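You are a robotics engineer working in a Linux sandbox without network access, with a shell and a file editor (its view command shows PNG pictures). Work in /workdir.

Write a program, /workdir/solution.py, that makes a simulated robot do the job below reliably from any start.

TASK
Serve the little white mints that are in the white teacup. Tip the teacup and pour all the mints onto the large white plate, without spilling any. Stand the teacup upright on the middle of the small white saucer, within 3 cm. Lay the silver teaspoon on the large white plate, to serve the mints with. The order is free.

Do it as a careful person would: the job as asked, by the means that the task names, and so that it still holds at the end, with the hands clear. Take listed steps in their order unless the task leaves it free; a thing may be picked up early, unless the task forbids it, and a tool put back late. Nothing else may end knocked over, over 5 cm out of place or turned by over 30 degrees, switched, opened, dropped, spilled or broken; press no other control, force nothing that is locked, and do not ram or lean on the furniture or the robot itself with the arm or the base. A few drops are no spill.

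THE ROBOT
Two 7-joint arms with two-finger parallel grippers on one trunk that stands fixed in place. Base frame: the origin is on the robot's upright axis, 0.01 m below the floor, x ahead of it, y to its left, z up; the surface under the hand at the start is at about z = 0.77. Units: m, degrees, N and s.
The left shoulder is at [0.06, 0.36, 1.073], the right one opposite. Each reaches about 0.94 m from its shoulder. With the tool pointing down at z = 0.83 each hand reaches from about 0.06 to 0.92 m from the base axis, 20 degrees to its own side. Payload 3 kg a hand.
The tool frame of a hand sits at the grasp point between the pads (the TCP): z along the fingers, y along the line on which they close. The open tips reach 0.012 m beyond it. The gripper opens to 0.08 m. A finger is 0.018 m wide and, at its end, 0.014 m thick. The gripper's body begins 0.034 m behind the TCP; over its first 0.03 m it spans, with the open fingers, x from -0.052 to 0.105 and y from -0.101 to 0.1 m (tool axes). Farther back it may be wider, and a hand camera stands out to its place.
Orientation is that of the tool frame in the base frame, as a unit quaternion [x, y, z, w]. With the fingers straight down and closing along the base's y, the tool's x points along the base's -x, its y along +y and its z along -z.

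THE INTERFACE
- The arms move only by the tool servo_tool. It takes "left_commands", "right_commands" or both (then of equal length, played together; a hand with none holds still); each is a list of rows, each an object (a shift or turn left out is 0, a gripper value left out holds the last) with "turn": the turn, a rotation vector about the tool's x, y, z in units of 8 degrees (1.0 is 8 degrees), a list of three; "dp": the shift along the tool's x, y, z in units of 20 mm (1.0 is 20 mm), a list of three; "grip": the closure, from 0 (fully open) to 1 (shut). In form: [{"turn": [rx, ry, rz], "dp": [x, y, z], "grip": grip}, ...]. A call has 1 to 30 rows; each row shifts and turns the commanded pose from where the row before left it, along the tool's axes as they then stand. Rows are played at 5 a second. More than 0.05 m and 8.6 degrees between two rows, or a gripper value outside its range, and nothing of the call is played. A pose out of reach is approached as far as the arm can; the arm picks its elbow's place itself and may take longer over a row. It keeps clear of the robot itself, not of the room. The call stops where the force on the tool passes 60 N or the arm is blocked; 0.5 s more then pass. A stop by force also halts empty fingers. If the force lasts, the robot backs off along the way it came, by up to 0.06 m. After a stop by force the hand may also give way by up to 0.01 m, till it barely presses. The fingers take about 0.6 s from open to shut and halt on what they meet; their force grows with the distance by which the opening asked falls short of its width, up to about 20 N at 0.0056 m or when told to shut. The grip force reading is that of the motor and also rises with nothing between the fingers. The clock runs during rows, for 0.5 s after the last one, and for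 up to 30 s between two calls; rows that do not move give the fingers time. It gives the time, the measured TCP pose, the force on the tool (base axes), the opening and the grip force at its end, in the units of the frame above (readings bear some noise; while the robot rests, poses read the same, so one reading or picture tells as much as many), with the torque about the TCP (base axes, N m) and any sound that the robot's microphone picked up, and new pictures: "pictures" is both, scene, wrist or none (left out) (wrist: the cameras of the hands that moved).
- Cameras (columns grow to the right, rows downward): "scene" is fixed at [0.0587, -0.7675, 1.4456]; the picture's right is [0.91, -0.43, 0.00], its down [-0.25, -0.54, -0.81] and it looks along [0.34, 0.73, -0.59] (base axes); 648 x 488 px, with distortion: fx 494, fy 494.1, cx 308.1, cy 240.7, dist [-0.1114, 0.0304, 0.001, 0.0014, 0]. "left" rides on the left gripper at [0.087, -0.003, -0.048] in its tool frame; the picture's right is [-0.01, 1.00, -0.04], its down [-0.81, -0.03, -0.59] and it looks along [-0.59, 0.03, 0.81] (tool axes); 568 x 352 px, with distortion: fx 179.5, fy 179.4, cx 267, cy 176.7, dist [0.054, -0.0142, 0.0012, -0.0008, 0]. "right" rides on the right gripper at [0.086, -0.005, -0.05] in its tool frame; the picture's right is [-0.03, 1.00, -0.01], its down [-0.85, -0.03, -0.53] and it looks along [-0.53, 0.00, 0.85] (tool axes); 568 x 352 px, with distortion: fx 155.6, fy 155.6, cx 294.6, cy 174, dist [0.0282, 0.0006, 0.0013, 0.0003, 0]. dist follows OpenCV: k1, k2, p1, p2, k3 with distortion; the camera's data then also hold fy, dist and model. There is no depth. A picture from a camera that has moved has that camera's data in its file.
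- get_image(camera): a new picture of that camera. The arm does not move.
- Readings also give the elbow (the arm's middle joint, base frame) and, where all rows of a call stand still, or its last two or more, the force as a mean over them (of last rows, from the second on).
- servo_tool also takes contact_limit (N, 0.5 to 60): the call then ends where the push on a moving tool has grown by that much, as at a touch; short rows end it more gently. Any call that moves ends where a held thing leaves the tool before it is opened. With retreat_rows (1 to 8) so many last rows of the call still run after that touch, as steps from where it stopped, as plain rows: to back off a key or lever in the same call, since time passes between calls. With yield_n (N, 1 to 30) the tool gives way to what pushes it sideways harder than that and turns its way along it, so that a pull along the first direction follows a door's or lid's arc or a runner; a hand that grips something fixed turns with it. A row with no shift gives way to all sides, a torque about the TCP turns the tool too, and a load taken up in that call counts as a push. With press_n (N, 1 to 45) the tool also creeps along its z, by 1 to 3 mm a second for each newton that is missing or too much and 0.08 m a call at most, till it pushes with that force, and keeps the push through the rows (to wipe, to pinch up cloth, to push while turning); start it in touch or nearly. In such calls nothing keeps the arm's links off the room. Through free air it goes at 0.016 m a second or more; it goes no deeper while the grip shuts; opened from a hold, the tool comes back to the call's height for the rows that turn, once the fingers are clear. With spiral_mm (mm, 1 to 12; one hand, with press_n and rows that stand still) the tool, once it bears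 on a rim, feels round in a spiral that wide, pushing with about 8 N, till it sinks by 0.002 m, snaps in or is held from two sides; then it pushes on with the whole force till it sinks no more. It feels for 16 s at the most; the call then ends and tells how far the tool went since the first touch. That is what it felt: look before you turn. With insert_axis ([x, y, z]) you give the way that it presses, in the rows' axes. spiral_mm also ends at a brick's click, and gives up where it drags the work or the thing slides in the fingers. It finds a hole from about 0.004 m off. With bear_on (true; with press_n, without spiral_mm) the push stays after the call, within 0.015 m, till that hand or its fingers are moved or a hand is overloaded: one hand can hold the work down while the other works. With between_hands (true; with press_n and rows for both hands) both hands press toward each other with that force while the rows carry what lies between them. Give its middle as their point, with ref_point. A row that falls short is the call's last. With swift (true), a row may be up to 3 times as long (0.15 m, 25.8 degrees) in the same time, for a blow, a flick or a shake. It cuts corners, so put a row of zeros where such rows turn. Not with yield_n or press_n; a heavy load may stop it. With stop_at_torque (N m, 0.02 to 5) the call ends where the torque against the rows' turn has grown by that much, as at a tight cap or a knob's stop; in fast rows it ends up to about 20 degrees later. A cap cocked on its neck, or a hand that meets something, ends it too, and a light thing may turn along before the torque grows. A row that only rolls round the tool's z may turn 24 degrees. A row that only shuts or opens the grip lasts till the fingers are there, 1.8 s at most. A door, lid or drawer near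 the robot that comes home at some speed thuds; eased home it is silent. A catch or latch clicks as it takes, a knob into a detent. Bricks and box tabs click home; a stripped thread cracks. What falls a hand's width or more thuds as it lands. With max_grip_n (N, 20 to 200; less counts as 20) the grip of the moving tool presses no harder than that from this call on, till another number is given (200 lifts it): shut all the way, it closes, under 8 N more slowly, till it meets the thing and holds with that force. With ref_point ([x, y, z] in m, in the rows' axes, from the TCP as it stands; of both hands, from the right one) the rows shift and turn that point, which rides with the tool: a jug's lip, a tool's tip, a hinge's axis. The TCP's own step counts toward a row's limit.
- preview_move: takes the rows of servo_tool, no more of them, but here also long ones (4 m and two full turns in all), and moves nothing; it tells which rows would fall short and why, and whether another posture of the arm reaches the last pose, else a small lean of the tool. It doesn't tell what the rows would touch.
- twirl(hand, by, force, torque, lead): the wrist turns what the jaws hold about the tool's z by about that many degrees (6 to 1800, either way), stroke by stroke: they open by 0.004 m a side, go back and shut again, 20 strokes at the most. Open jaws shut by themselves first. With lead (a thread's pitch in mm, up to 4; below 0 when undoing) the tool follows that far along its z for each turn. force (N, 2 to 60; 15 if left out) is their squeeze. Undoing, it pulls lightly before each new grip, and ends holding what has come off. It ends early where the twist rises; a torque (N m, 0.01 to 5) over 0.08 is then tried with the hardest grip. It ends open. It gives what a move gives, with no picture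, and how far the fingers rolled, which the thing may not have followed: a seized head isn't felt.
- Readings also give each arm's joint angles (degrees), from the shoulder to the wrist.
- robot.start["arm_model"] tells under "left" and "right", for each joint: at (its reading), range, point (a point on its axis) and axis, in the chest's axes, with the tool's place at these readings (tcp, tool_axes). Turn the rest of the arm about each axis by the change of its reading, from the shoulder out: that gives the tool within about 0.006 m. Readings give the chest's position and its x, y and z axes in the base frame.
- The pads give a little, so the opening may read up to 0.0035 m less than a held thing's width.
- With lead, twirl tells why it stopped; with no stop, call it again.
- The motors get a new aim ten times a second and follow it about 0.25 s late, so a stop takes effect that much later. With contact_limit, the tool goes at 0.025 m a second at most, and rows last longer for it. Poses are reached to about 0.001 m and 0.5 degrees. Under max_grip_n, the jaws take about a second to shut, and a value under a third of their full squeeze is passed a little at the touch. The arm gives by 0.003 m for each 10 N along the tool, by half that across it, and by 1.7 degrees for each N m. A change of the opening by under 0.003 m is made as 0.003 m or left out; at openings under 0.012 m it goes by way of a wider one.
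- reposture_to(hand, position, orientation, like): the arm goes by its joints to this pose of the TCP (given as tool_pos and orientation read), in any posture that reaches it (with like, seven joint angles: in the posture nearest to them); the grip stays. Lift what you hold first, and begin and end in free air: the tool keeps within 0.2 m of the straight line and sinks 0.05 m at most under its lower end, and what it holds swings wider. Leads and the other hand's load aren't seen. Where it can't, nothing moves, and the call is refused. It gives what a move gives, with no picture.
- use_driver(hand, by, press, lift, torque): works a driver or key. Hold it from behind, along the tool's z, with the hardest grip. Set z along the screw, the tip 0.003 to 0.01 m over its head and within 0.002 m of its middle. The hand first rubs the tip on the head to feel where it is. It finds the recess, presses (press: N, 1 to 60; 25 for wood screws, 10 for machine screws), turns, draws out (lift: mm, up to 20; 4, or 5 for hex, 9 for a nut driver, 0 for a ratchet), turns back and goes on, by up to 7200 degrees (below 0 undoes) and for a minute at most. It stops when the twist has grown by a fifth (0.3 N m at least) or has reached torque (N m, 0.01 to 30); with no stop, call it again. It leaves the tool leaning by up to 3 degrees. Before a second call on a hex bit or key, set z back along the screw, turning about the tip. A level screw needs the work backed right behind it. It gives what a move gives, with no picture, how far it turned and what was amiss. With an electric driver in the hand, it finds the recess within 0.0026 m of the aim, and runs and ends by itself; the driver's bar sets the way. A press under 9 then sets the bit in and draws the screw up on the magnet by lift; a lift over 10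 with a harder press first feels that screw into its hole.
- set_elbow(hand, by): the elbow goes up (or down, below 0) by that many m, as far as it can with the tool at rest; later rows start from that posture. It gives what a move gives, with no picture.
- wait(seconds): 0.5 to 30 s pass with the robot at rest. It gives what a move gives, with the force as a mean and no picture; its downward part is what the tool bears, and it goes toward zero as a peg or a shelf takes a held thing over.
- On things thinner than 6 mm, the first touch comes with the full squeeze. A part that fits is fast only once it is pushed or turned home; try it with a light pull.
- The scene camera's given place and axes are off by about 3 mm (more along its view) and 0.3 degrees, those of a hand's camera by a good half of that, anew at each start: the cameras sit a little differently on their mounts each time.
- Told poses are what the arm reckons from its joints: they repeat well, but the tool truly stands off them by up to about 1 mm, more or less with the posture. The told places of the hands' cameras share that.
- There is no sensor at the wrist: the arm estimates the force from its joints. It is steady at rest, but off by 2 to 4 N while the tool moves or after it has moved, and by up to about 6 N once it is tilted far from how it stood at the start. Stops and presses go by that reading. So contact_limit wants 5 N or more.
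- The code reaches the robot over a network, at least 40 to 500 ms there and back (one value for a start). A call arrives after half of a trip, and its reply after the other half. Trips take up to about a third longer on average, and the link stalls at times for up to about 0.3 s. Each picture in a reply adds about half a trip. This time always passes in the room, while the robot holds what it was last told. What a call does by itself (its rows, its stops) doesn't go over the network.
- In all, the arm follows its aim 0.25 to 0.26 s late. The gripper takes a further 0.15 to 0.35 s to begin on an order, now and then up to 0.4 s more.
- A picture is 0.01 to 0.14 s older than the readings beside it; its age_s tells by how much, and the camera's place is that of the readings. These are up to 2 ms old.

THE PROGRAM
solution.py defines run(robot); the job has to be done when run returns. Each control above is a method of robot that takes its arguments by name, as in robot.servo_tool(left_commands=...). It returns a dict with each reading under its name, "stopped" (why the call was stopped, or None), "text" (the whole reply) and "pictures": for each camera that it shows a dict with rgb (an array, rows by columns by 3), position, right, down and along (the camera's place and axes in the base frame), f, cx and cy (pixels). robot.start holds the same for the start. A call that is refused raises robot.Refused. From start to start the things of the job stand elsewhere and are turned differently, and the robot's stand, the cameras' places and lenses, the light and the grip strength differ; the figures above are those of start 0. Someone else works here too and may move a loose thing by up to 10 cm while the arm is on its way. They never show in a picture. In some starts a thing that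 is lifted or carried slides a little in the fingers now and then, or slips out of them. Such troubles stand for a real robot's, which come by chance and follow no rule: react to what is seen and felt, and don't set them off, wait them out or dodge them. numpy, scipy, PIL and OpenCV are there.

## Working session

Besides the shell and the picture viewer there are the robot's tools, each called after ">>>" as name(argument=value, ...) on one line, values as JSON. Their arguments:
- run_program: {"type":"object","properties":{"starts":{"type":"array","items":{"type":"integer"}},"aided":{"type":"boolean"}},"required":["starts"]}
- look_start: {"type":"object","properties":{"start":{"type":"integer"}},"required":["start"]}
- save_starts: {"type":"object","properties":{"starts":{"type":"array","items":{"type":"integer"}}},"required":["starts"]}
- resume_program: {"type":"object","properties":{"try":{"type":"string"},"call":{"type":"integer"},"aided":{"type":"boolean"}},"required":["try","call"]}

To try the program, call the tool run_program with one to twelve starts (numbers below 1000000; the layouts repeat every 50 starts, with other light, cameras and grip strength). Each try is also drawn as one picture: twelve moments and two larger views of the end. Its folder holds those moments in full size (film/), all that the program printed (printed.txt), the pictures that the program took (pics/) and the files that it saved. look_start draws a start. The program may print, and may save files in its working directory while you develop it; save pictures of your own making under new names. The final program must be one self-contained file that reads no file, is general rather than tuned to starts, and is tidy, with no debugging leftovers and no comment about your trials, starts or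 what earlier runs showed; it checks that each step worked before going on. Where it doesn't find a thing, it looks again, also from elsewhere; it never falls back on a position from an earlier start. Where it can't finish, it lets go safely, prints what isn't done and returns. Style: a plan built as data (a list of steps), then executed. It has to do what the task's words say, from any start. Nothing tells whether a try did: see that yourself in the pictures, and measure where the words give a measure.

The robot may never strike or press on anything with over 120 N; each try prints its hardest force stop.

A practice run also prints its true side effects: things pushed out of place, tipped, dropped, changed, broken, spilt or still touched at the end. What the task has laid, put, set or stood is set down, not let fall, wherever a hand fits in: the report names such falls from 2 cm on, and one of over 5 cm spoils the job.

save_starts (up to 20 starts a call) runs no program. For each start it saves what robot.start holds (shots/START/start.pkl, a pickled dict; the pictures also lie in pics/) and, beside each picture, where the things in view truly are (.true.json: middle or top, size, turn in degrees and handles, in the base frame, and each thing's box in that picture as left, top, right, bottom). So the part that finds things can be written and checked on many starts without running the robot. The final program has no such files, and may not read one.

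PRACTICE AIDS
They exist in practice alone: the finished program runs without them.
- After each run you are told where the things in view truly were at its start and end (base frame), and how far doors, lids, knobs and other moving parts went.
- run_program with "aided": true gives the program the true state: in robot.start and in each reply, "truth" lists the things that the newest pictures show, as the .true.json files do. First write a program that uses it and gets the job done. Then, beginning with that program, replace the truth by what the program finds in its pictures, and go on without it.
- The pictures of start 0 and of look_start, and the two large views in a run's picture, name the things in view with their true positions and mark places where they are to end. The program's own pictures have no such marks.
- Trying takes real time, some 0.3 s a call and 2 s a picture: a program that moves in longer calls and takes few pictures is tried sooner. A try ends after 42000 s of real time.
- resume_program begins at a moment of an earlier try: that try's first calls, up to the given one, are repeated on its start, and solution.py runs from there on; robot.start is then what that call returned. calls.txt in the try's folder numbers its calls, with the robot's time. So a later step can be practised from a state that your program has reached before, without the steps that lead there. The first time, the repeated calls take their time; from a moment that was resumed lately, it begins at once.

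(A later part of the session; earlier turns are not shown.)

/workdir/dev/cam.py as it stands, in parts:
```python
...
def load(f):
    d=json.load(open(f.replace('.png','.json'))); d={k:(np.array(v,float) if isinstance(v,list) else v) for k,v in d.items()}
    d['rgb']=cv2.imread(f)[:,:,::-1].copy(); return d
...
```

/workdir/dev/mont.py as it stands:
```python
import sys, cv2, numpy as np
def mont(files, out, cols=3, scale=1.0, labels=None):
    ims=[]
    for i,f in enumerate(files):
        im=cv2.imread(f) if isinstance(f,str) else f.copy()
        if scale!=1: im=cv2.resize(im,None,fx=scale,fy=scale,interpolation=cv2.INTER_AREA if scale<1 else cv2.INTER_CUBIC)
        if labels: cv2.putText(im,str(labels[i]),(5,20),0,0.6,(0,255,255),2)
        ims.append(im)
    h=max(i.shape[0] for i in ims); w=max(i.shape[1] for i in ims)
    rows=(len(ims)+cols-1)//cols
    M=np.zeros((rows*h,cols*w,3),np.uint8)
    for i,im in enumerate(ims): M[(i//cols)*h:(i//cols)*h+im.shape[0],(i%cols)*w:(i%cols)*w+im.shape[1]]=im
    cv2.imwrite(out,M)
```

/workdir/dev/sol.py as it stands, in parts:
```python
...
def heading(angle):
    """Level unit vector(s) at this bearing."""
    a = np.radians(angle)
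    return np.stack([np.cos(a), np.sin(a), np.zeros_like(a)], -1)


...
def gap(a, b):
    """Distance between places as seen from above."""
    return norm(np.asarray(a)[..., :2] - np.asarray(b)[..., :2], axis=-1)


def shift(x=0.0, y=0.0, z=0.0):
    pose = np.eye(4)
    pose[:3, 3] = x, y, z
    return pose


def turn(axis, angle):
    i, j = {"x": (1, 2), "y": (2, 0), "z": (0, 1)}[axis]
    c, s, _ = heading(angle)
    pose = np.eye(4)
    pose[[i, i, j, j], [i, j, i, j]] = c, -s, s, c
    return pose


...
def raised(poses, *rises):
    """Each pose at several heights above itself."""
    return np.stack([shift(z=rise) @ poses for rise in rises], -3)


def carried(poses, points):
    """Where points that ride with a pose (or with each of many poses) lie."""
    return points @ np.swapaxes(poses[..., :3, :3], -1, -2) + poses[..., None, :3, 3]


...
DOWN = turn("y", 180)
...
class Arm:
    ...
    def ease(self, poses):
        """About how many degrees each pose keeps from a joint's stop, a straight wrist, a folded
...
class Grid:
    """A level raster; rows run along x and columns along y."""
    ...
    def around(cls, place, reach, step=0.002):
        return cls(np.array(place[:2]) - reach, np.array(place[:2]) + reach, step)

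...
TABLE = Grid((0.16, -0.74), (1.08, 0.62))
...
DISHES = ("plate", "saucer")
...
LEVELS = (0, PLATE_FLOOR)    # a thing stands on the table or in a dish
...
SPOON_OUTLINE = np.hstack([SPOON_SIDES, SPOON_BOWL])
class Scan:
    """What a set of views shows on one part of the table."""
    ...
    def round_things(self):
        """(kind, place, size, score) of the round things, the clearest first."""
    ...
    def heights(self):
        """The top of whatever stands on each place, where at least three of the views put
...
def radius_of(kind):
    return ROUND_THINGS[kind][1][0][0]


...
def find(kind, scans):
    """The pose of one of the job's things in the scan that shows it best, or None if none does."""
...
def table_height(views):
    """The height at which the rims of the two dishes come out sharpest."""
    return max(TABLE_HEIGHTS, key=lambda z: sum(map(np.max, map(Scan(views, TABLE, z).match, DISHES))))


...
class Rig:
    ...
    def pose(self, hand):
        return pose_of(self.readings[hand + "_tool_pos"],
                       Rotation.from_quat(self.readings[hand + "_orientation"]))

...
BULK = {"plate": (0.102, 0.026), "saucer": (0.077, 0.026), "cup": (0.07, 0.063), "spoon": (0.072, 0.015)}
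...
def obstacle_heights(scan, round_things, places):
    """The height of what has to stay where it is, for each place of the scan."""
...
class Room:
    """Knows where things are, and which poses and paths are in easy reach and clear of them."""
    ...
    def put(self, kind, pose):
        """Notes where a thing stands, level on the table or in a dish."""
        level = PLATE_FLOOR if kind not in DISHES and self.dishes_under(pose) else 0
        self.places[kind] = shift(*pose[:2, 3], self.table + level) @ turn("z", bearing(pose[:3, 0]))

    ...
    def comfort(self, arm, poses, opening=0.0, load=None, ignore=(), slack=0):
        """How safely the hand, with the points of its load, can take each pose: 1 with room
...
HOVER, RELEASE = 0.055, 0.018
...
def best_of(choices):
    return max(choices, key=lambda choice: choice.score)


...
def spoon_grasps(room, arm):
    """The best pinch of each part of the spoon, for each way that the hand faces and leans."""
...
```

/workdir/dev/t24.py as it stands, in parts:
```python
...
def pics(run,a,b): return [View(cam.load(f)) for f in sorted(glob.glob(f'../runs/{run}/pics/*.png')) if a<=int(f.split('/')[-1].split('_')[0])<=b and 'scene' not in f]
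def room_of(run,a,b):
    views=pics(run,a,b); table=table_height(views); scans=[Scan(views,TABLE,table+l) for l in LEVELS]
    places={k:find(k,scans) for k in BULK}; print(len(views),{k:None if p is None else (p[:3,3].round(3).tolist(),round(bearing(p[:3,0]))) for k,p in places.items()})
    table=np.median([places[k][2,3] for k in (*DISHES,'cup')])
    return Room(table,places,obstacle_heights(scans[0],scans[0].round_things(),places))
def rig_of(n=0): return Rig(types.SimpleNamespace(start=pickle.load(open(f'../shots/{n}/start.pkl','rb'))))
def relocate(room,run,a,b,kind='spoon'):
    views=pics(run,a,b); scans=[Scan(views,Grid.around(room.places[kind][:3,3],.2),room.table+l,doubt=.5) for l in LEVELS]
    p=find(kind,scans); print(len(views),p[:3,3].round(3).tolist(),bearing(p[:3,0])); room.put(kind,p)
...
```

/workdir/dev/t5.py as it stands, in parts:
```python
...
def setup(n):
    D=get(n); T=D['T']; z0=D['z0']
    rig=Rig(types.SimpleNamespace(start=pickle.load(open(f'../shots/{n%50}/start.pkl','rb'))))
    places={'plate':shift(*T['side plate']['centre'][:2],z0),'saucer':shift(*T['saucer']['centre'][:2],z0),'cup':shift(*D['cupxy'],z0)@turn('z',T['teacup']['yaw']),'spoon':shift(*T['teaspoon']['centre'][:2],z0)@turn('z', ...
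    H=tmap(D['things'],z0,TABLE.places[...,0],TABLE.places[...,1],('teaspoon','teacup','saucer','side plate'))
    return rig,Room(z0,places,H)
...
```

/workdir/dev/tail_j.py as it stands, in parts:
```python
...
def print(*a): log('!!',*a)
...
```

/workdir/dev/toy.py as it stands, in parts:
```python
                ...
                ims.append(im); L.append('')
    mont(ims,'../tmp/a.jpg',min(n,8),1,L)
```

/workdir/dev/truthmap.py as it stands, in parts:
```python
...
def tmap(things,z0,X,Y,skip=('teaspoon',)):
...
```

>>> run_program(starts=[31,32,33,34,35,36])

```text
start 31: the program ran to its end; ended at 482 s after 223 calls; force stops 0; side effects: none; picture: runs/046_start31/film.png
truly, at the start (base frame, m): teacup middle [0.516, 0.154, 0.797], turned 7.0 degrees; side plate middle [0.415, -0.153, 0.776], turned 173.0 degrees; saucer top [0.325, 0.321, 0.772], turned 150.0 degrees; teaspoon middle [0.735, 0.302, 0.773], turned 101.0 degrees; saucer middle [0.325, 0.321, 0.776], turned 150.0 degrees; tumbler middle [0.581, 0.262, 0.812], turned 124.0 degrees; mug middle [0.636, 0.435, 0.813], turned -162.0 degrees; mug middle [0.558, 0.541, 0.813], turned -164.0 degrees; tea timer middle [0.667, 0.143, 0.824], turned 68.0 degrees; poetry book middle [0.676, -0.367, 0.798], turned 136.0 degrees; travel book middle [0.676, -0.367, 0.778], turned 149.0 degrees
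truly, at the end (base frame, m): teacup middle [0.326, 0.329, 0.803], turned 85.0 degrees; side plate middle [0.415, -0.153, 0.776], turned 173.0 degrees; saucer top [0.325, 0.321, 0.772], turned 150.0 degrees; teaspoon middle [0.385, -0.146, 0.781], turned -102.0 degrees; water jug middle [0.581, 0.744, 0.871], turned 71.0 degrees; mug middle [0.558, 0.541, 0.813], turned -164.0 degrees
truly, parts that move: kettle lid turns from 0 (shut) to 82 (open) degrees: -0 at the start, -0 to -0 on the way, -0 at the end
Done: find the things on the table.
Done: pour all the mints onto the plate.
Done: stand the cup on the middle of the saucer.
Done: lay the spoon on the plate.
Done: see that the cup is still on the saucer.
Done: clear the hands.

start 32: the program ran to its end; ended at 618 s after 278 calls; force stops 0; side effects: none; picture: runs/046_start32/film.png
truly, at the start (base frame, m): teacup middle [0.369, -0.152, 0.799], turned -29.0 degrees; side plate middle [0.368, -0.383, 0.778], turned -150.0 degrees; saucer top [0.594, -0.089, 0.774], turned -158.0 degrees; teaspoon middle [0.78, 0.138, 0.775], turned 78.0 degrees; tumbler middle [0.688, 0.152, 0.814], turned 137.0 degrees; tea timer middle [0.752, 0.012, 0.827], turned 132.0 degrees; mug middle [0.709, 0.273, 0.815], turned -162.0 degrees; sugar bowl lid middle [0.888, 0.119, 0.844], turned 107.0 degrees; saucer middle [0.594, -0.089, 0.778], turned -158.0 degrees; sugar bowl middle [0.888, 0.119, 0.8], turned 107.0 degrees; mug middle [0.659, 0.412, 0.815], turned 92.0 degrees; milk jug middle [0.828, 0.343, 0.818], turned 148.0 degrees; poetry book middle [0.634, -0.47, 0.8], turned 77.0 degrees; lid middle [1.001, 0.046, 0.875], turned 110.0 degrees; teapot lid middle [0.992, 0.243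, 0.897], turned 130.0 degrees; travel book middle [0.634, -0.47, 0.78], turned 90.0 degrees
truly, at the end (base frame, m): side plate middle [0.368, -0.383, 0.778], turned -150.0 degrees; teaspoon middle [0.35, -0.349, 0.784], turned 17.0 degrees; water jug middle [0.627, 0.624, 0.873], turned 126.0 degrees; poetry book middle [0.634, -0.47, 0.8], turned 77.0 degrees
truly, parts that move: kettle lid turns from 0 (shut) to 82 (open) degrees: -0 at the start, -0 to -0 on the way, -0 at the end
Done: find the things on the table.
Done: pour all the mints onto the plate.
Done: stand the cup on the middle of the saucer.
Trying to lay the spoon on the plate: the spoon has moved
Done: lay the spoon on the plate.
Done: see that the cup is still on the saucer.
Done: clear the hands.

start 33: the program ran to its end; ended at 559 s after 234 calls; force stops 0; side effects: none; picture: runs/046_start33/film.png
truly, at the start (base frame, m): teacup middle [0.642, 0.098, 0.795], turned -101.0 degrees; side plate middle [0.399, -0.387, 0.774], turned -46.0 degrees; saucer top [0.404, 0.373, 0.77], turned 159.0 degrees; teaspoon middle [0.751, 0.314, 0.771], turned 115.0 degrees; tumbler middle [0.607, 0.327, 0.81], turned 35.0 degrees; poetry book middle [0.662, -0.351, 0.796], turned 138.0 degrees; saucer middle [0.404, 0.373, 0.774], turned 159.0 degrees; travel book middle [0.662, -0.351, 0.776], turned 151.0 degrees; tea timer middle [0.742, 0.165, 0.826], turned 94.0 degrees; mug middle [0.674, 0.436, 0.812], turned -145.0 degrees; mug middle [0.595, 0.577, 0.812], turned 136.0 degrees
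truly, at the end (base frame, m): teacup middle [0.41, 0.361, 0.801], turned -81.0 degrees; side plate middle [0.399, -0.387, 0.774], turned -46.0 degrees; saucer top [0.404, 0.373, 0.77], turned 159.0 degrees; teaspoon middle [0.396, -0.352, 0.779], turned 0.0 degrees; mug middle [0.595, 0.577, 0.812], turned 136.0 degrees; water jug middle [0.581, 0.827, 0.869], turned 143.0 degrees; saucer middle [0.404, 0.373, 0.774], turned 159.0 degrees
truly, parts that move: kettle lid turns from 0 (shut) to 82 (open) degrees: -0 at the start, -0 to -0 on the way, -0 at the end
Done: find the things on the table.
Done: pour all the mints onto the plate.
Done: stand the cup on the middle of the saucer.
Done: lay the spoon on the plate.
Done: see that the cup is still on the saucer.
Done: clear the hands.

start 34: the program ran to its end; ended at 612 s after 245 calls; force stops 0; side effects: none; picture: runs/046_start34/film.png
truly, at the start (base frame, m): teacup middle [0.646, -0.094, 0.788], turned 150.0 degrees; side plate middle [0.43, -0.438, 0.767], turned -85.0 degrees; saucer top [0.439, 0.032, 0.763], turned 112.0 degrees; teaspoon middle [0.793, 0.181, 0.764], turned -140.0 degrees; saucer middle [0.439, 0.032, 0.767], turned 112.0 degrees; poetry book middle [0.686, -0.471, 0.788], turned 30.0 degrees; travel book middle [0.686, -0.471, 0.768], turned 43.0 degrees; tumbler middle [0.663, 0.176, 0.803], turned 99.0 degrees
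truly, at the end (base frame, m): teacup middle [0.433, 0.025, 0.794], turned -171.0 degrees; side plate middle [0.43, -0.438, 0.767], turned -85.0 degrees; saucer top [0.439, 0.032, 0.763], turned 112.0 degrees; teaspoon middle [0.445, -0.412, 0.771], turned 150.0 degrees; water jug middle [0.671, 0.678, 0.862], turned 87.0 degrees
truly, parts that move: kettle lid turns from 0 (shut) to 82 (open) degrees: -0 at the start, -0 to -0 on the way, -0 at the end
Done: find the things on the table.
Done: pour all the mints onto the plate.
Done: stand the cup on the middle of the saucer.
Done: lay the spoon on the plate.
Done: see that the cup is still on the saucer.
Done: clear the hands.

start 35: the program ran to its end; ended at 934 s after 427 calls; force stops 0; side effects: none; picture: runs/046_start35/film.png
truly, at the start (base frame, m): teacup middle [0.573, 0.148, 0.795], turned -108.0 degrees; side plate middle [0.459, -0.347, 0.774], turned 29.0 degrees; saucer top [0.476, 0.299, 0.77], turned -90.0 degrees; teaspoon middle [0.738, 0.295, 0.771], turned 80.0 degrees; tea timer middle [0.736, 0.166, 0.822], turned 136.0 degrees; poetry book middle [0.69, -0.292, 0.796], turned 72.0 degrees; tumbler middle [0.608, 0.366, 0.81], turned 100.0 degrees; travel book middle [0.69, -0.292, 0.776], turned 85.0 degrees; saucer middle [0.476, 0.299, 0.774], turned -90.0 degrees; sugar bowl lid middle [0.888, 0.332, 0.84], turned 131.0 degrees; mug middle [0.717, 0.496, 0.811], turned -170.0 degrees; sugar bowl middle [0.888, 0.332, 0.796], turned 131.0 degrees
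truly, at the end (base frame, m): teacup middle [0.483, 0.308, 0.801], turned 35.0 degrees; side plate middle [0.459, -0.346, 0.774], turned 29.0 degrees; saucer top [0.476, 0.299, 0.77], turned -90.0 degrees; teaspoon middle [0.429, -0.332, 0.779], turned 61.0 degrees; mug middle [0.593, 0.607, 0.811], turned -152.0 degrees
truly, parts that move: spray bottle trigger turns from 0 (shut) to 20 (open) degrees: -0 at the start, -0 to -0 on the way, -0 at the end
Done: find the things on the table.
Trying to pour all the mints onto the plate: the cup has slipped in the fingers
Trying to pour all the mints onto the plate: the cup has slipped in the fingers
Done: pour all the mints onto the plate.
Done: stand the cup on the middle of the saucer.
Done: lay the spoon on the plate.
Done: see that the cup is still on the saucer.
Done: clear the hands.

start 36: the program ran to its end; ended at 1930 s after 827 calls; force stops 0; side effects: none; picture: runs/046_start36/film.png
truly, at the start (base frame, m): teacup middle [0.607, 0.14, 0.797], turned 54.0 degrees; side plate middle [0.418, -0.383, 0.776], turned 54.0 degrees; saucer top [0.457, 0.392, 0.772], turned -60.0 degrees; teaspoon middle [0.802, 0.337, 0.773], turned 90.0 degrees; tea timer middle [0.778, 0.22, 0.829], turned 139.0 degrees; tumbler middle [0.724, 0.328, 0.812], turned 96.0 degrees; saucer middle [0.457, 0.392, 0.776], turned -60.0 degrees; mug middle [0.72, 0.435, 0.813], turned -156.0 degrees; poetry book middle [0.693, -0.334, 0.797], turned 132.0 degrees; travel book middle [0.693, -0.334, 0.777], turned 145.0 degrees
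truly, at the end (base frame, m): teacup middle [0.46, 0.405, 0.803], turned 88.0 degrees; side plate middle [0.418, -0.383, 0.776], turned 54.0 degrees; saucer top [0.457, 0.392, 0.772], turned -60.0 degrees; teaspoon middle [0.802, 0.337, 0.773], turned 90.0 degrees; saucer middle [0.457, 0.392, 0.776], turned -60.0 degrees; water jug middle [0.606, 0.859, 0.871], turned 67.0 degrees; mug middle [0.665, 0.624, 0.813], turned 133.0 degrees
truly, parts that move: kettle lid turns from 0 (shut) to 82 (open) degrees: -0 at the start, -0 to -0 on the way, -0 at the end
Done: find the things on the table.
Trying to pour all the mints onto the plate: the cup has slipped in the fingers
Done: pour all the mints onto the plate.
Done: stand the cup on the middle of the saucer.
Trying to lay the spoon on the plate: no hand can get at the spoon
Trying to lay the spoon on the plate: no hand can get at the spoon
Trying to lay the spoon on the plate: no hand can get at the spoon
Trying to lay the spoon on the plate: no hand can get at the spoon
Trying to lay the spoon on the plate: no hand can get at the spoon
Trying to lay the spoon on the plate: no hand can get at the spoon
Trying to lay the spoon on the plate: no hand can get at the spoon
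Trying to lay the spoon on the plate: no hand can get at the spoon
Trying to lay the spoon on the plate: no hand can get at the spoon
Trying to lay the spoon on the plate: no hand can get at the spoon
NOT done: lay the spoon on the plate.
Done: see that the cup is still on the saucer.
Done: clear the hands.
```

```bash
cd /workdir; cd dev; for r in 36 32; do ls ../runs/046_start$r/pics | grep png | sed 's/.png//; s/_left/L/; s/_right/R/' | sed -n '4,105p' | tr '\n' ' '; echo; done
```

```text
003L 004R 007L 008R 010L 011R 014L 015R 017L 018R 020L 021R 025L 026R 028L 029R 031L 032R 045L 047L 051L 054L 069R 071R 073R 076R 098R 106R 109R 113R 115R 118R 120R 123R 150R 155R 165L 166R 169L 170R 172L 173R 175L 176R 178L 179R 181L 182R 185L 186R 188L 189R 191L 192R 203R 205R 207R 209R 211R 214R 216R 218R 230L 233L 235L 237L 248L 249L 256L 258L 260L 263L 268R 270R 273R 275R 282L 284L 286L 288L 295L 296R 298L 299R 301L 302R 304L 305R 307L 308R 310L 311R 313L 314R 317L 318R 320L 321R 331R 333R 335R 338R 
003L 004R 007L 008R 010L 011R 014L 015R 017L 018R 021L 022R 025L 026R 028L 029R 031L 032R 045R 047R 049R 052R 058R 060R 062R 065R 085R 092R 096R 098R 101R 103R 106R 108R 142R 143R 152R 154R 158R 160R 163R 166R 169R 171R 176R 178R 180R 182R 191L 193L 195L 197L 202L 210L 211R 214L 215R 217L 218R 220L 221R 223L 224R 226L 227R 229L 230R 233L 234R 236L 237R 247R 249R 251R 253R 260L 262L 264L 266L 272L 275L 285L 297R 299R 301R 304R 306R 308R 311R 313R 
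```

>>> save_starts(starts=[36])

```text
shots/36: start.pkl, pics/000_scene.true.json, pics/000_right.true.json, pics/000_left.true.json
```

```bash
cd /workdir/dev && cat > hmap.py <<'E'
from t24 import *
from mont import mont
def hmap(room,c,R=.2,k=4):
    H=(room.distance<=0).sum(2)*.005; i,j=((np.array(c[:2])-room.origin[:2])/.004).astype(int); n=int(R/.004)
    H=np.pad(H,n)[i:i+2*n,j:j+2*n]
    im=cv2.resize(cv2.applyColorMap((H/.15*255).clip(0,255).astype(np.uint8),cv2.COLORMAP_TURBO),None,fx=k,fy=k,interpolation=0)
    for p in carried(room.places['spoon'],SPOON_OUTLINE[0]):
        u=((p[:2]-room.origin[:2])/.004-[i-n,j-n]+.5)*k; cv2.circle(im,(int(u[1]),int(u[0])),1,(255,255,255),-1)
    return im[::-1,::-1].copy()
E
python - <<'E'
from hmap import *
run='046_start36'; rig=rig_of(36)
room=room_of(run,165,192); relocate(room,run,282,288); room.put('cup',room.places['saucer'])
pickle.dump(room,open('../tmp/room36.pkl','wb'))
for g in sorted(spoon_grasps(room,rig.arms['left']),key=lambda g:-g.score)[:8]: print(round(g.score,3),round(g.width,3),g.opening,round(inv(g.seat)[0,3],3),Rotation.from_matrix((inv(room.places['spoon'])@g.pose@DOWN)[:3,:3]).as_euler('ZXY',True).round(),rig.arms['left'].ease(raised(g.pose,0,HOVER)))
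P='../runs/046_start36/pics/'
ims=[cv2.resize(cv2.imread(P+n+'_left.png')[20:320,130:430],(400,400)) for n in ('282','284','286','288')]
ims+=[hmap(room,room.places['spoon'][:3,3]),cv2.resize(cv2.imread('../runs/046_start32/pics/311_right.png')[20:320,130:430],(400,400))]
mont(ims,'../tmp/a.jpg',3)
views=pics(run,165,192)
print([(k,p.round(3).tolist(),s,round(v,2)) for k,p,s,v in Scan(views,TABLE,room.table).round_things()])
E
```

```text
18 {'plate': ([0.417, -0.386, 0.767], 0), 'saucer': ([0.457, 0.391, 0.765], 0), 'cup': ([0.492, -0.138, 0.764], 36), 'spoon': ([0.802, 0.337, 0.765], 90)}
4 [0.801, 0.337, 0.765] 90.32332863998892
-0.006 0.006 0.07 -0.024 [-32.   0.  20.] [-0.07  2.03]
-0.006 0.006 0.07 -0.024 [148.   0. -20.] [-0.07  2.03]
-0.008 0.006 0.03 -0.026 [18. -6. -0.] [-0.1   0.38]
-0.01 0.006 0.05 0.009 [  8.   0. -20.] [-0.12  1.79]
-0.012 0.006 0.06 -0.028 [-156.    0.   20.] [-0.14  1.96]
-0.013 0.006 0.03 -0.005 [ 18.   6. -10.] [-0.16  0.51]
-0.014 0.006 0.04 0.014 [-12.   6.  30.] [-0.16  2.34]
-0.02 0.006 0.05 -0.036 [-42.   0.  20.] [-0.24  1.73]
[('saucer', [0.458, 0.392], 1.0, 0.53), ('tumbler', [0.724, 0.328], 1.0, 0.45), ('plate', [0.418, -0.386], 1.0, 0.44), ('cup', [0.492, -0.138], 1.0, 0.41), ('mug', [0.736, 0.442], 1.0, 0.38), ('sugar bowl', [0.904, 0.326], 1.0, 0.24), ('mug', [0.678, 0.61], 1.0, 0.22), ('timer', [0.778, 0.22], 0.975, 0.2)]
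```

View /workdir/tmp/a.jpg

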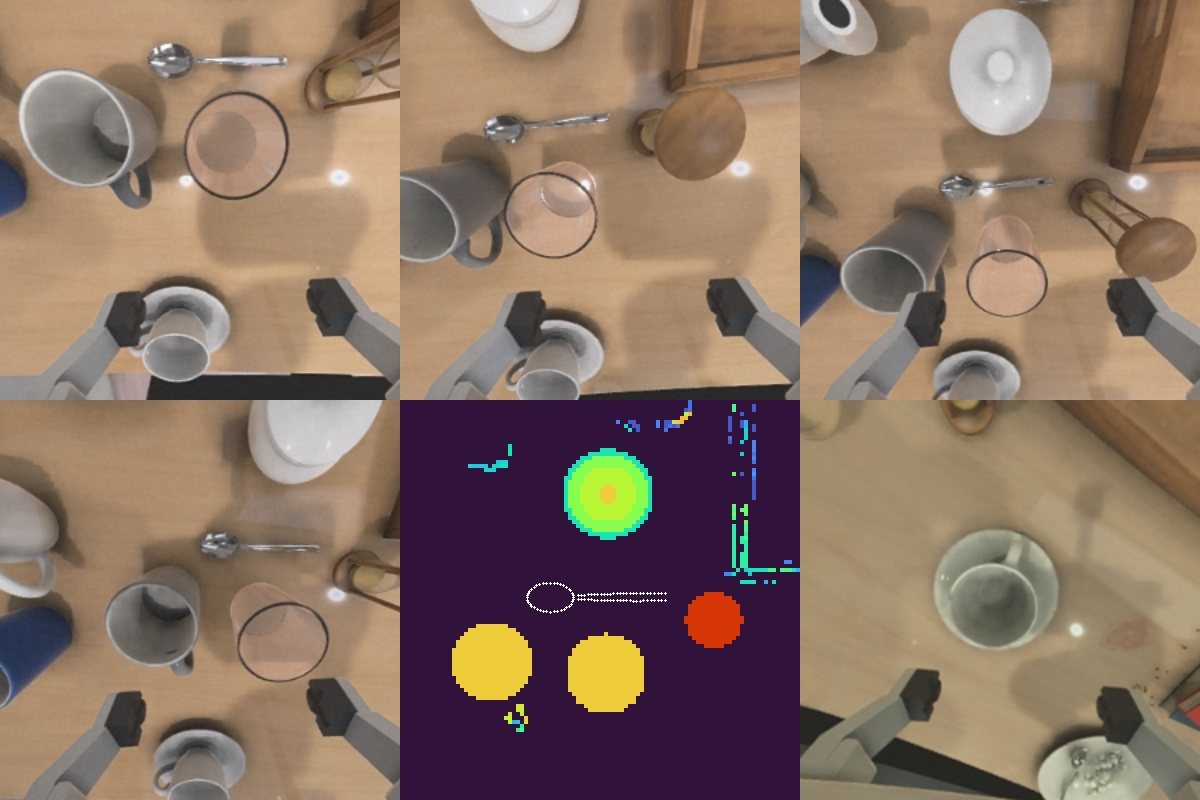

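```bash
cd /workdir/dev && python - <<'E'
from hmap import *
rig=rig_of(36); room=pickle.load(open('../tmp/room36.pkl','rb')); arm=rig.arms['left']; S=room.places['spoon']
sk=range(-90,90,6)
for op in(0,.08):
  print('op',op,' '.join('%3d'%s for s in sk))
  for x in(.06,.046,.03,.018,.004,-.014,-.026,-.038,-.05,-.06):
    P=np.array([[[S@shift(x,0,.008)@turn('z',s+f)@turn('y',-l)@DOWN@shift(z=-.007) for f in(0,180)] for l in range(-40,21,10)] for s in sk])
    c=room.comfort(arm,raised(P,0,HOVER),op,ignore=('spoon',)).min(-1).max((1,2))
    print('%6.3f'%x,' '.join('%3d'%(v*100) if v>0 else '  .' for v in c))
views=pics('046_start32',306,313); sc=[Scan(views,Grid.around((.594,-.089),.2),.767+l,doubt=.5) for l in LEVELS]
print(find('cup',sc)[:3,3].round(3).tolist(),find('saucer',sc)[:3,3].round(3).tolist())
E
```

```text
op 0 -90 -84 -78 -72 -66 -60 -54 -48 -42 -36 -30 -24 -18 -12  -6   0   6  12  18  24  30  36  42  48  54  60  66  72  78  84
 0.060   .   .   .   .   .   .   .   .   .   .   .   .   .   .   .   .   .   .   .   .   .   .   .   .   .   .   .   .   .   .
 0.046   0   9   .   .   .   .   .   .   .   .   .   .   .   .   .   .   .   .   .   .   .   .   .   .   .   .   .   .   .   .
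 0.030   .   .   .   .   .   .   .   .   .   .   .   .   .   .   .   .   .   .   .   .   .   .   .   .   .   .   .   .   0   .
 0.018   .   .   .   .   .   .   .   .   .   .   .   .   .   .   .   .   .   .   .   .   .   .   .   .   .   .   .   .   .   .
 0.004   .   .   .   .   .   .   .   .   .   .   .   .   .   .   .   .   .   .   .   .   .   .   .   .   .   .   .   .   .   .
-0.014   .   .   .   .   .   .   .   .   .   .   .   .   .   .   .   .   .   .   .   .   .   .   .   .   .   .   .   .   .   .
-0.026   .   .   .   .   .   .   .   .   .   .   .   .   .   .   .   .   .   .   .   .   .   .   .   .   .   .   .   .   .   .
-0.038   .   .   .   .   .   .   .   .   .   .   .   .   .   .   .   .   .   .   .   .   .   .   .   .   .   .   .   .   .   .
-0.050   .   .   .   .   .   .   .   .   .   .   .   .   .   .   .   .   .   .   .   .   .   .   .   .   .   .   .   .   .   .
-0.060   .   .   .   .   .   .   .   .   .   .   .   .   .   .   .   .   .   .   .   .   .   .   .   .   .   .   .   .   .   .
op 0.08 -90 -84 -78 -72 -66 -60 -54 -48 -42 -36 -30 -24 -18 -12  -6   0   6  12  18  24  30  36  42  48  54  60  66  72  78  84
 0.060   .   .   .   .   .   .   .   .   .   .   .   .   .   .   .   .   .   .   .   .   .   .   .   .   .   .   .   .   .   .
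 0.046   0   9   .   .   .   .   .   .   .   .   .   .   .   .   .   .   .   .   .   .   .   .   .   .   .   .   .   .   .   .
 0.030   .   .   .   .   .   .   .   .   .   .   .   .   .   .   .   .   .   .   .   .   .   .   .   .   .   .   .   .   0   .
 0.018   .   .   .   .   .   .   .   .   .   .   .   .   .   .   .   .   .   .   .   .   .   .   .   .   .   .   .   .   .   .
 0.004   .   .   .   .   .   .   .   .   .   .   .   .   .   .   .   .   .   .   .   .   .   .   .   .   .   .   .   .   .   .
-0.014   .   .   .   .   .   .   .   .   .   .   .   .   .   .   .   .   .   .   .   .   .   .   .   .   .   .   .   .   .   .
-0.026   .   .   .   .   .   .   .   .   .   .   .   .   .   .   .   .   .   .   .   .   .   .   .   .   .   .   .   .   .   .
-0.038   .   .   .   .   .   .   .   .   .   .   .   .   .   .   .   .   .   .   .   .   .   .   .   .   .   .   .   .   .   .
-0.050   .   .   .   .   .   .   .   .   .   .   .   .   .   .   .   .   .   .   .   .   .   .   .   .   .   .   .   .   .   .
-0.060   .   .   .   .   .   .   .   .   .   .   .   .   .   .   .   .   .   .   .   .   .   .   .   .   .   .   .   .   .   .
[0.593, -0.089, 0.765] [0.593, -0.087, 0.765]
```

```bash
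cd /workdir/dev && cat > t28.py <<'E'
from hmap import *
rig=rig_of(36); room=pickle.load(open('../tmp/room36.pkl','rb')); arm=rig.arms['left']; S=room.places['spoon']
sk=np.arange(-90,90,6); ys=np.arange(-.06,.031,.01)
for rolls in((0,),):
  print('best comfort@skew for TCP at x (rows), y (cols)',ys.round(2))
  for x in np.arange(.1,-.061,-.01):
    P=np.array([[[S@shift(x,y,.008)@turn('z',s+f)@turn('x',r)@turn('y',-l)@DOWN@shift(z=-.007) for f in(0,180) for l in range(-40,21,10) for r in rolls] for s in sk] for y in ys])
    c=room.comfort(arm,raised(P,0,HOVER),.08,ignore=('spoon',)).min(-1).max(2)
    print('%5.2f'%x,' '.join('%3d@%-3d'%(v.max()*100,sk[v.argmax()]) if v.max()>0 else '   .   ' for v in c))
E
python t28.py
```

```text
best comfort@skew for TCP at x (rows), y (cols) [-0.06 -0.05 -0.04 -0.03 -0.02 -0.01  0.    0.01  0.02  0.03]
 0.10  48@54   27@48   28@48    0@-90   0@42     .       .       .       .       .   
 0.09  43@48   40@48   32@42    9@42     .       .       .       .       .       .   
 0.08  40@48   44@78   35@72    9@72     .       .       .       .       .       .   
 0.07  40@42   50@78   38@78   22@78    0@-78    .       .       .       .       .   
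 0.06  27@36   50@78   30@84   27@-90  13@-78   9@-78    .       .       .       .   
 0.05   0@24   30@78   37@84   22@-90  40@-84  14@-78   9@-84    .       .       .   
 0.04   0@72   22@78   27@84   30@-90  22@-84  15@-78   0@-84   0@84     .       .   
 0.03    .     22@78   13@-90   5@-78   0@-78   0@-78   0@78     .       .       .   
 0.02   0@72    9@84    0@-84    .       .       .       .       .       .       .   
 0.01    .      0@-90   0@-84    .       .       .       .       .       .       .   
 0.00    .      0@-84   0@-78    .       .       .       .       .       .       .   
-0.01    .      0@-84   0@-66   0@-60    .       .       .       .       .       .   
-0.02   0@-78   0@-84   0@-60    .       .       .       .       .       .       .   
-0.03    .      0@-84    .       .       .       .       .       .       .       .   
-0.04   0@-60    .       .       .       .       .       .       .       .       .   
-0.05    .       .       .       .       .       .       .       .       .       .   
-0.06   0@-66    .       .       .       .       .       .       .       .       .   
```

```bash
cd /workdir/dev; cat truthmap.py; cat > t29.py <<'E'
from t5 import *
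import multiprocessing as mp
def score(room,rig): return best_of([g for a in rig.arms.values() for g in spoon_grasps(room,a)]).score
def one(r):
    n,fl,s,P=r; rig,room=setup(n); D=get(n); pl=dict(room.places); pl['cup']=pl['saucer']; pl['spoon']=P; out=[n,int(fl),'%.3f'%s,P[:2,3]]
    for t in D['things']:
        if t['name'] in('tumbler','mug','tea timer') and gap(t['centre'],P[:3,3])<.16:
            H=tmap([u for u in D['things'] if u is not t],D['z0'],TABLE.places[...,0],TABLE.places[...,1],('teaspoon','teacup','saucer','side plate'))
            out+=[t['name'][-5:],'%.2f'%score(Room(D['z0'],pl,H),rig)]
    print(*out,flush=True)
if __name__=='__main__':
    with mp.Pool(2) as p: p.map(one,[r for r in pickle.load(open('../tmp/t25.pkl','rb')) if r[2]<=.03],1)
E
time OMP_NUM_THREADS=1 python t29.py
```

```text
import numpy as np
from scipy import ndimage as ndi
def tmap(things,z0,X,Y,skip=('teaspoon',)):
    H=np.zeros(X.shape)
    for t in things:
        n=t['name']
        if n in skip: continue
        a=np.radians(t['yaw']); u=(X-t['centre'][0])*np.cos(a)+(Y-t['centre'][1])*np.sin(a); v=-(X-t['centre'][0])*np.sin(a)+(Y-t['centre'][1])*np.cos(a)
        L,W,_=t['size']; top=t['foot_top_z'][1]-z0; h=np.zeros(X.shape)
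        if n in('mug','teacup','milk jug','kettle','water jug'):
            r=W/2; off=(L-W)/2 if n in('mug','teacup') else (L-W)/3
            h[(abs(v)<.006)&(u<L/2)&(u>-L/2)]=top*.86; h[np.hypot(u+off,v)<r]=top
        elif n=='teapot':
            h[(abs(v)<.008)&(abs(u)<L/2)]=top; h[np.hypot(u,v)<W/2]=top*.85
        elif n=='sugar bowl lid':
            r=np.hypot(u,v); h[r<.039]=(.08-.012*(r/.039)**2)[r<.039]; h[r<.009]=top
        elif n=='sugar bowl':
            r=np.hypot(u,v); h[r<.0445]=.045; h[r<.039]=top
        elif n=='wooden tray':
            h[(abs(u)<L/2)&(abs(v)<W/2)]=.04; h[(abs(u)<L/2)&(abs(u)>L/2-.012)&(abs(v)<W/2-.03)]=top
        elif 'book' in n or n in('tea tin','spray bottle') or (n=='lid' and L<.1): h[(abs(u)<L/2)&(abs(v)<W/2)]=top
        else: h[np.hypot(u,v)<L/2]=top
        H=np.maximum(H,h)
    return H
3 0 0.027 [0.88 0.15] mug 0.07
3 0 0.008 [0.89 0.16] mug 0.05
3 0 -0.013 [0.87 0.2 ] mug 0.29
3 0 -0.001 [0.86 0.2 ] mug 0.45
3 1 0.000 [0.92 0.11]
3 1 0.021 [0.89 0.14] mug 0.15
3 1 0.002 [0.85 0.17] mug 0.56
3 1 0.003 [0.91 0.15]
3 1 0.004 [0.88 0.17] mug 0.17
8 0 0.000 [0.84 0.25] mug 0.15
7 0 0.013 [0.71 0.19] mbler 0.01 timer 0.75
9 0 0.013 [0.82 0.17] mbler 0.10
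9 0 0.020 [0.78 0.26] mug 0.96 mbler 0.16
9 0 -0.004 [0.77 0.3 ] mug 0.92 mug -0.00 mbler 0.00
9 1 -0.015 [0.7  0.22] mug 0.05 mbler 0.25
11 0 0.004 [0.78 0.1 ] timer 0.00 mbler 0.93
10 0 0.009 [0.68 0.12] mug 0.02 timer 0.01 mbler 0.93
11 0 0.007 [0.89 0.1 ] mbler 0.12
11 0 0.001 [0.89 0.17] mug 0.11
11 0 0.011 [0.88 0.08] timer 0.01 mbler 0.13
11 1 0.000 [0.79 0.16] mug 0.26 mbler 0.22
12 0 0.024 [0.82 0.19]
11 1 0.000 [0.81 0.07] timer 0.00 mbler 0.93
13 0 0.013 [0.8  0.18] timer 0.01
13 0 0.005 [0.78 0.14] timer 0.50 mbler 0.02
13 1 0.010 [0.8  0.18] timer 0.17
13 0 0.013 [0.68 0.18] timer 0.01 mbler 0.96
13 1 0.002 [0.82 0.15] timer 0.63
13 1 -0.004 [0.76 0.13] timer 0.83 mbler 0.01
13 1 0.000 [0.77 0.13] timer 0.78 mbler 0.08
14 0 0.002 [0.79 0.28] mbler 0.00 timer 0.01
14 0 0.005 [0.71 0.26] mbler 0.59 timer 0.14
14 0 0.000 [0.7  0.24] mbler 0.82 timer 0.18
16 1 0.004 [0.87 0.35]
14 1 0.008 [0.78 0.29] mbler 0.02 timer 0.01
18 0 0.021 [0.66 0.22] mug 0.02 mbler 0.82
18 0 0.001 [0.74 0.2 ] mbler 0.00 timer 0.01
18 0 0.000 [0.75 0.19] mbler 0.00 timer 0.01
18 0 0.002 [0.73 0.18] mbler 0.05 timer 0.16
real	1m7.934s
user	2m0.995s
sys	0m5.021s
```

```bash
cd /workdir/dev && cat > t30.py <<'E'
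from hmap import *
def go(run,a,b,loc,n):
    rig=rig_of(n); views=pics(run,a,b); table=table_height(views); scans=[Scan(views,TABLE,table+l) for l in LEVELS]
    places={k:find(k,scans) for k in BULK}; table=np.median([places[k][2,3] for k in (*DISHES,'cup')]); places['spoon']=shift(*loc[:2],table)@turn('z',loc[2]); places['cup']=places['saucer']
    RT=scans[0].round_things(); H0=scans[0].heights(); scans[0].heights=lambda:H0.copy()
    H=obstacle_heights(scans[0],RT,places)
    def sc(H):
        g=best_of(spoon_grasps(Room(table,places,H),rig.arms['left'])); return '%.2f'%g.score
    print(run,sc(H))
    for k,p,s,v in RT:
        if k in('mug','tumbler','timer') and gap(p,loc)<.16:
            H1=H*(gap(TABLE.places,p)>radius_of(k)*s+.003); out=[k,sc(H1)]
            if k=='tumbler':
                for d in(.04,.07,.1): out+=[d,[sc(np.maximum(H1,.094*(gap(TABLE.places,p+d*heading(bb)[:2])<.04))) for bb in(180,210,240)]]
            print(*out)
go('046_start36',165,192,(.801,.337,90),36)
go('040_start23',243,269,(.66,.329,-128),0)
go('040_start23',243,269,(.643,.321,159),0)
E
python t30.py
```

```text
046_start36 -0.00
tumbler 0.23 0.04 ['0.02', '0.06', '0.08'] 0.07 ['0.10', '0.10', '0.10'] 0.1 ['0.23', '0.23', '0.23']
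mug 0.02
timer -0.00
040_start23 0.00
tumbler 0.00 0.04 ['0.00', '0.00', '0.00'] 0.07 ['0.00', '0.00', '0.00'] 0.1 ['0.00', '0.00', '0.00']
mug 0.28
040_start23 -0.00
tumbler 0.00 0.04 ['0.00', '0.00', '-0.00'] 0.07 ['0.00', '0.00', '0.00'] 0.1 ['0.00', '0.00', '0.00']
mug 0.00
```

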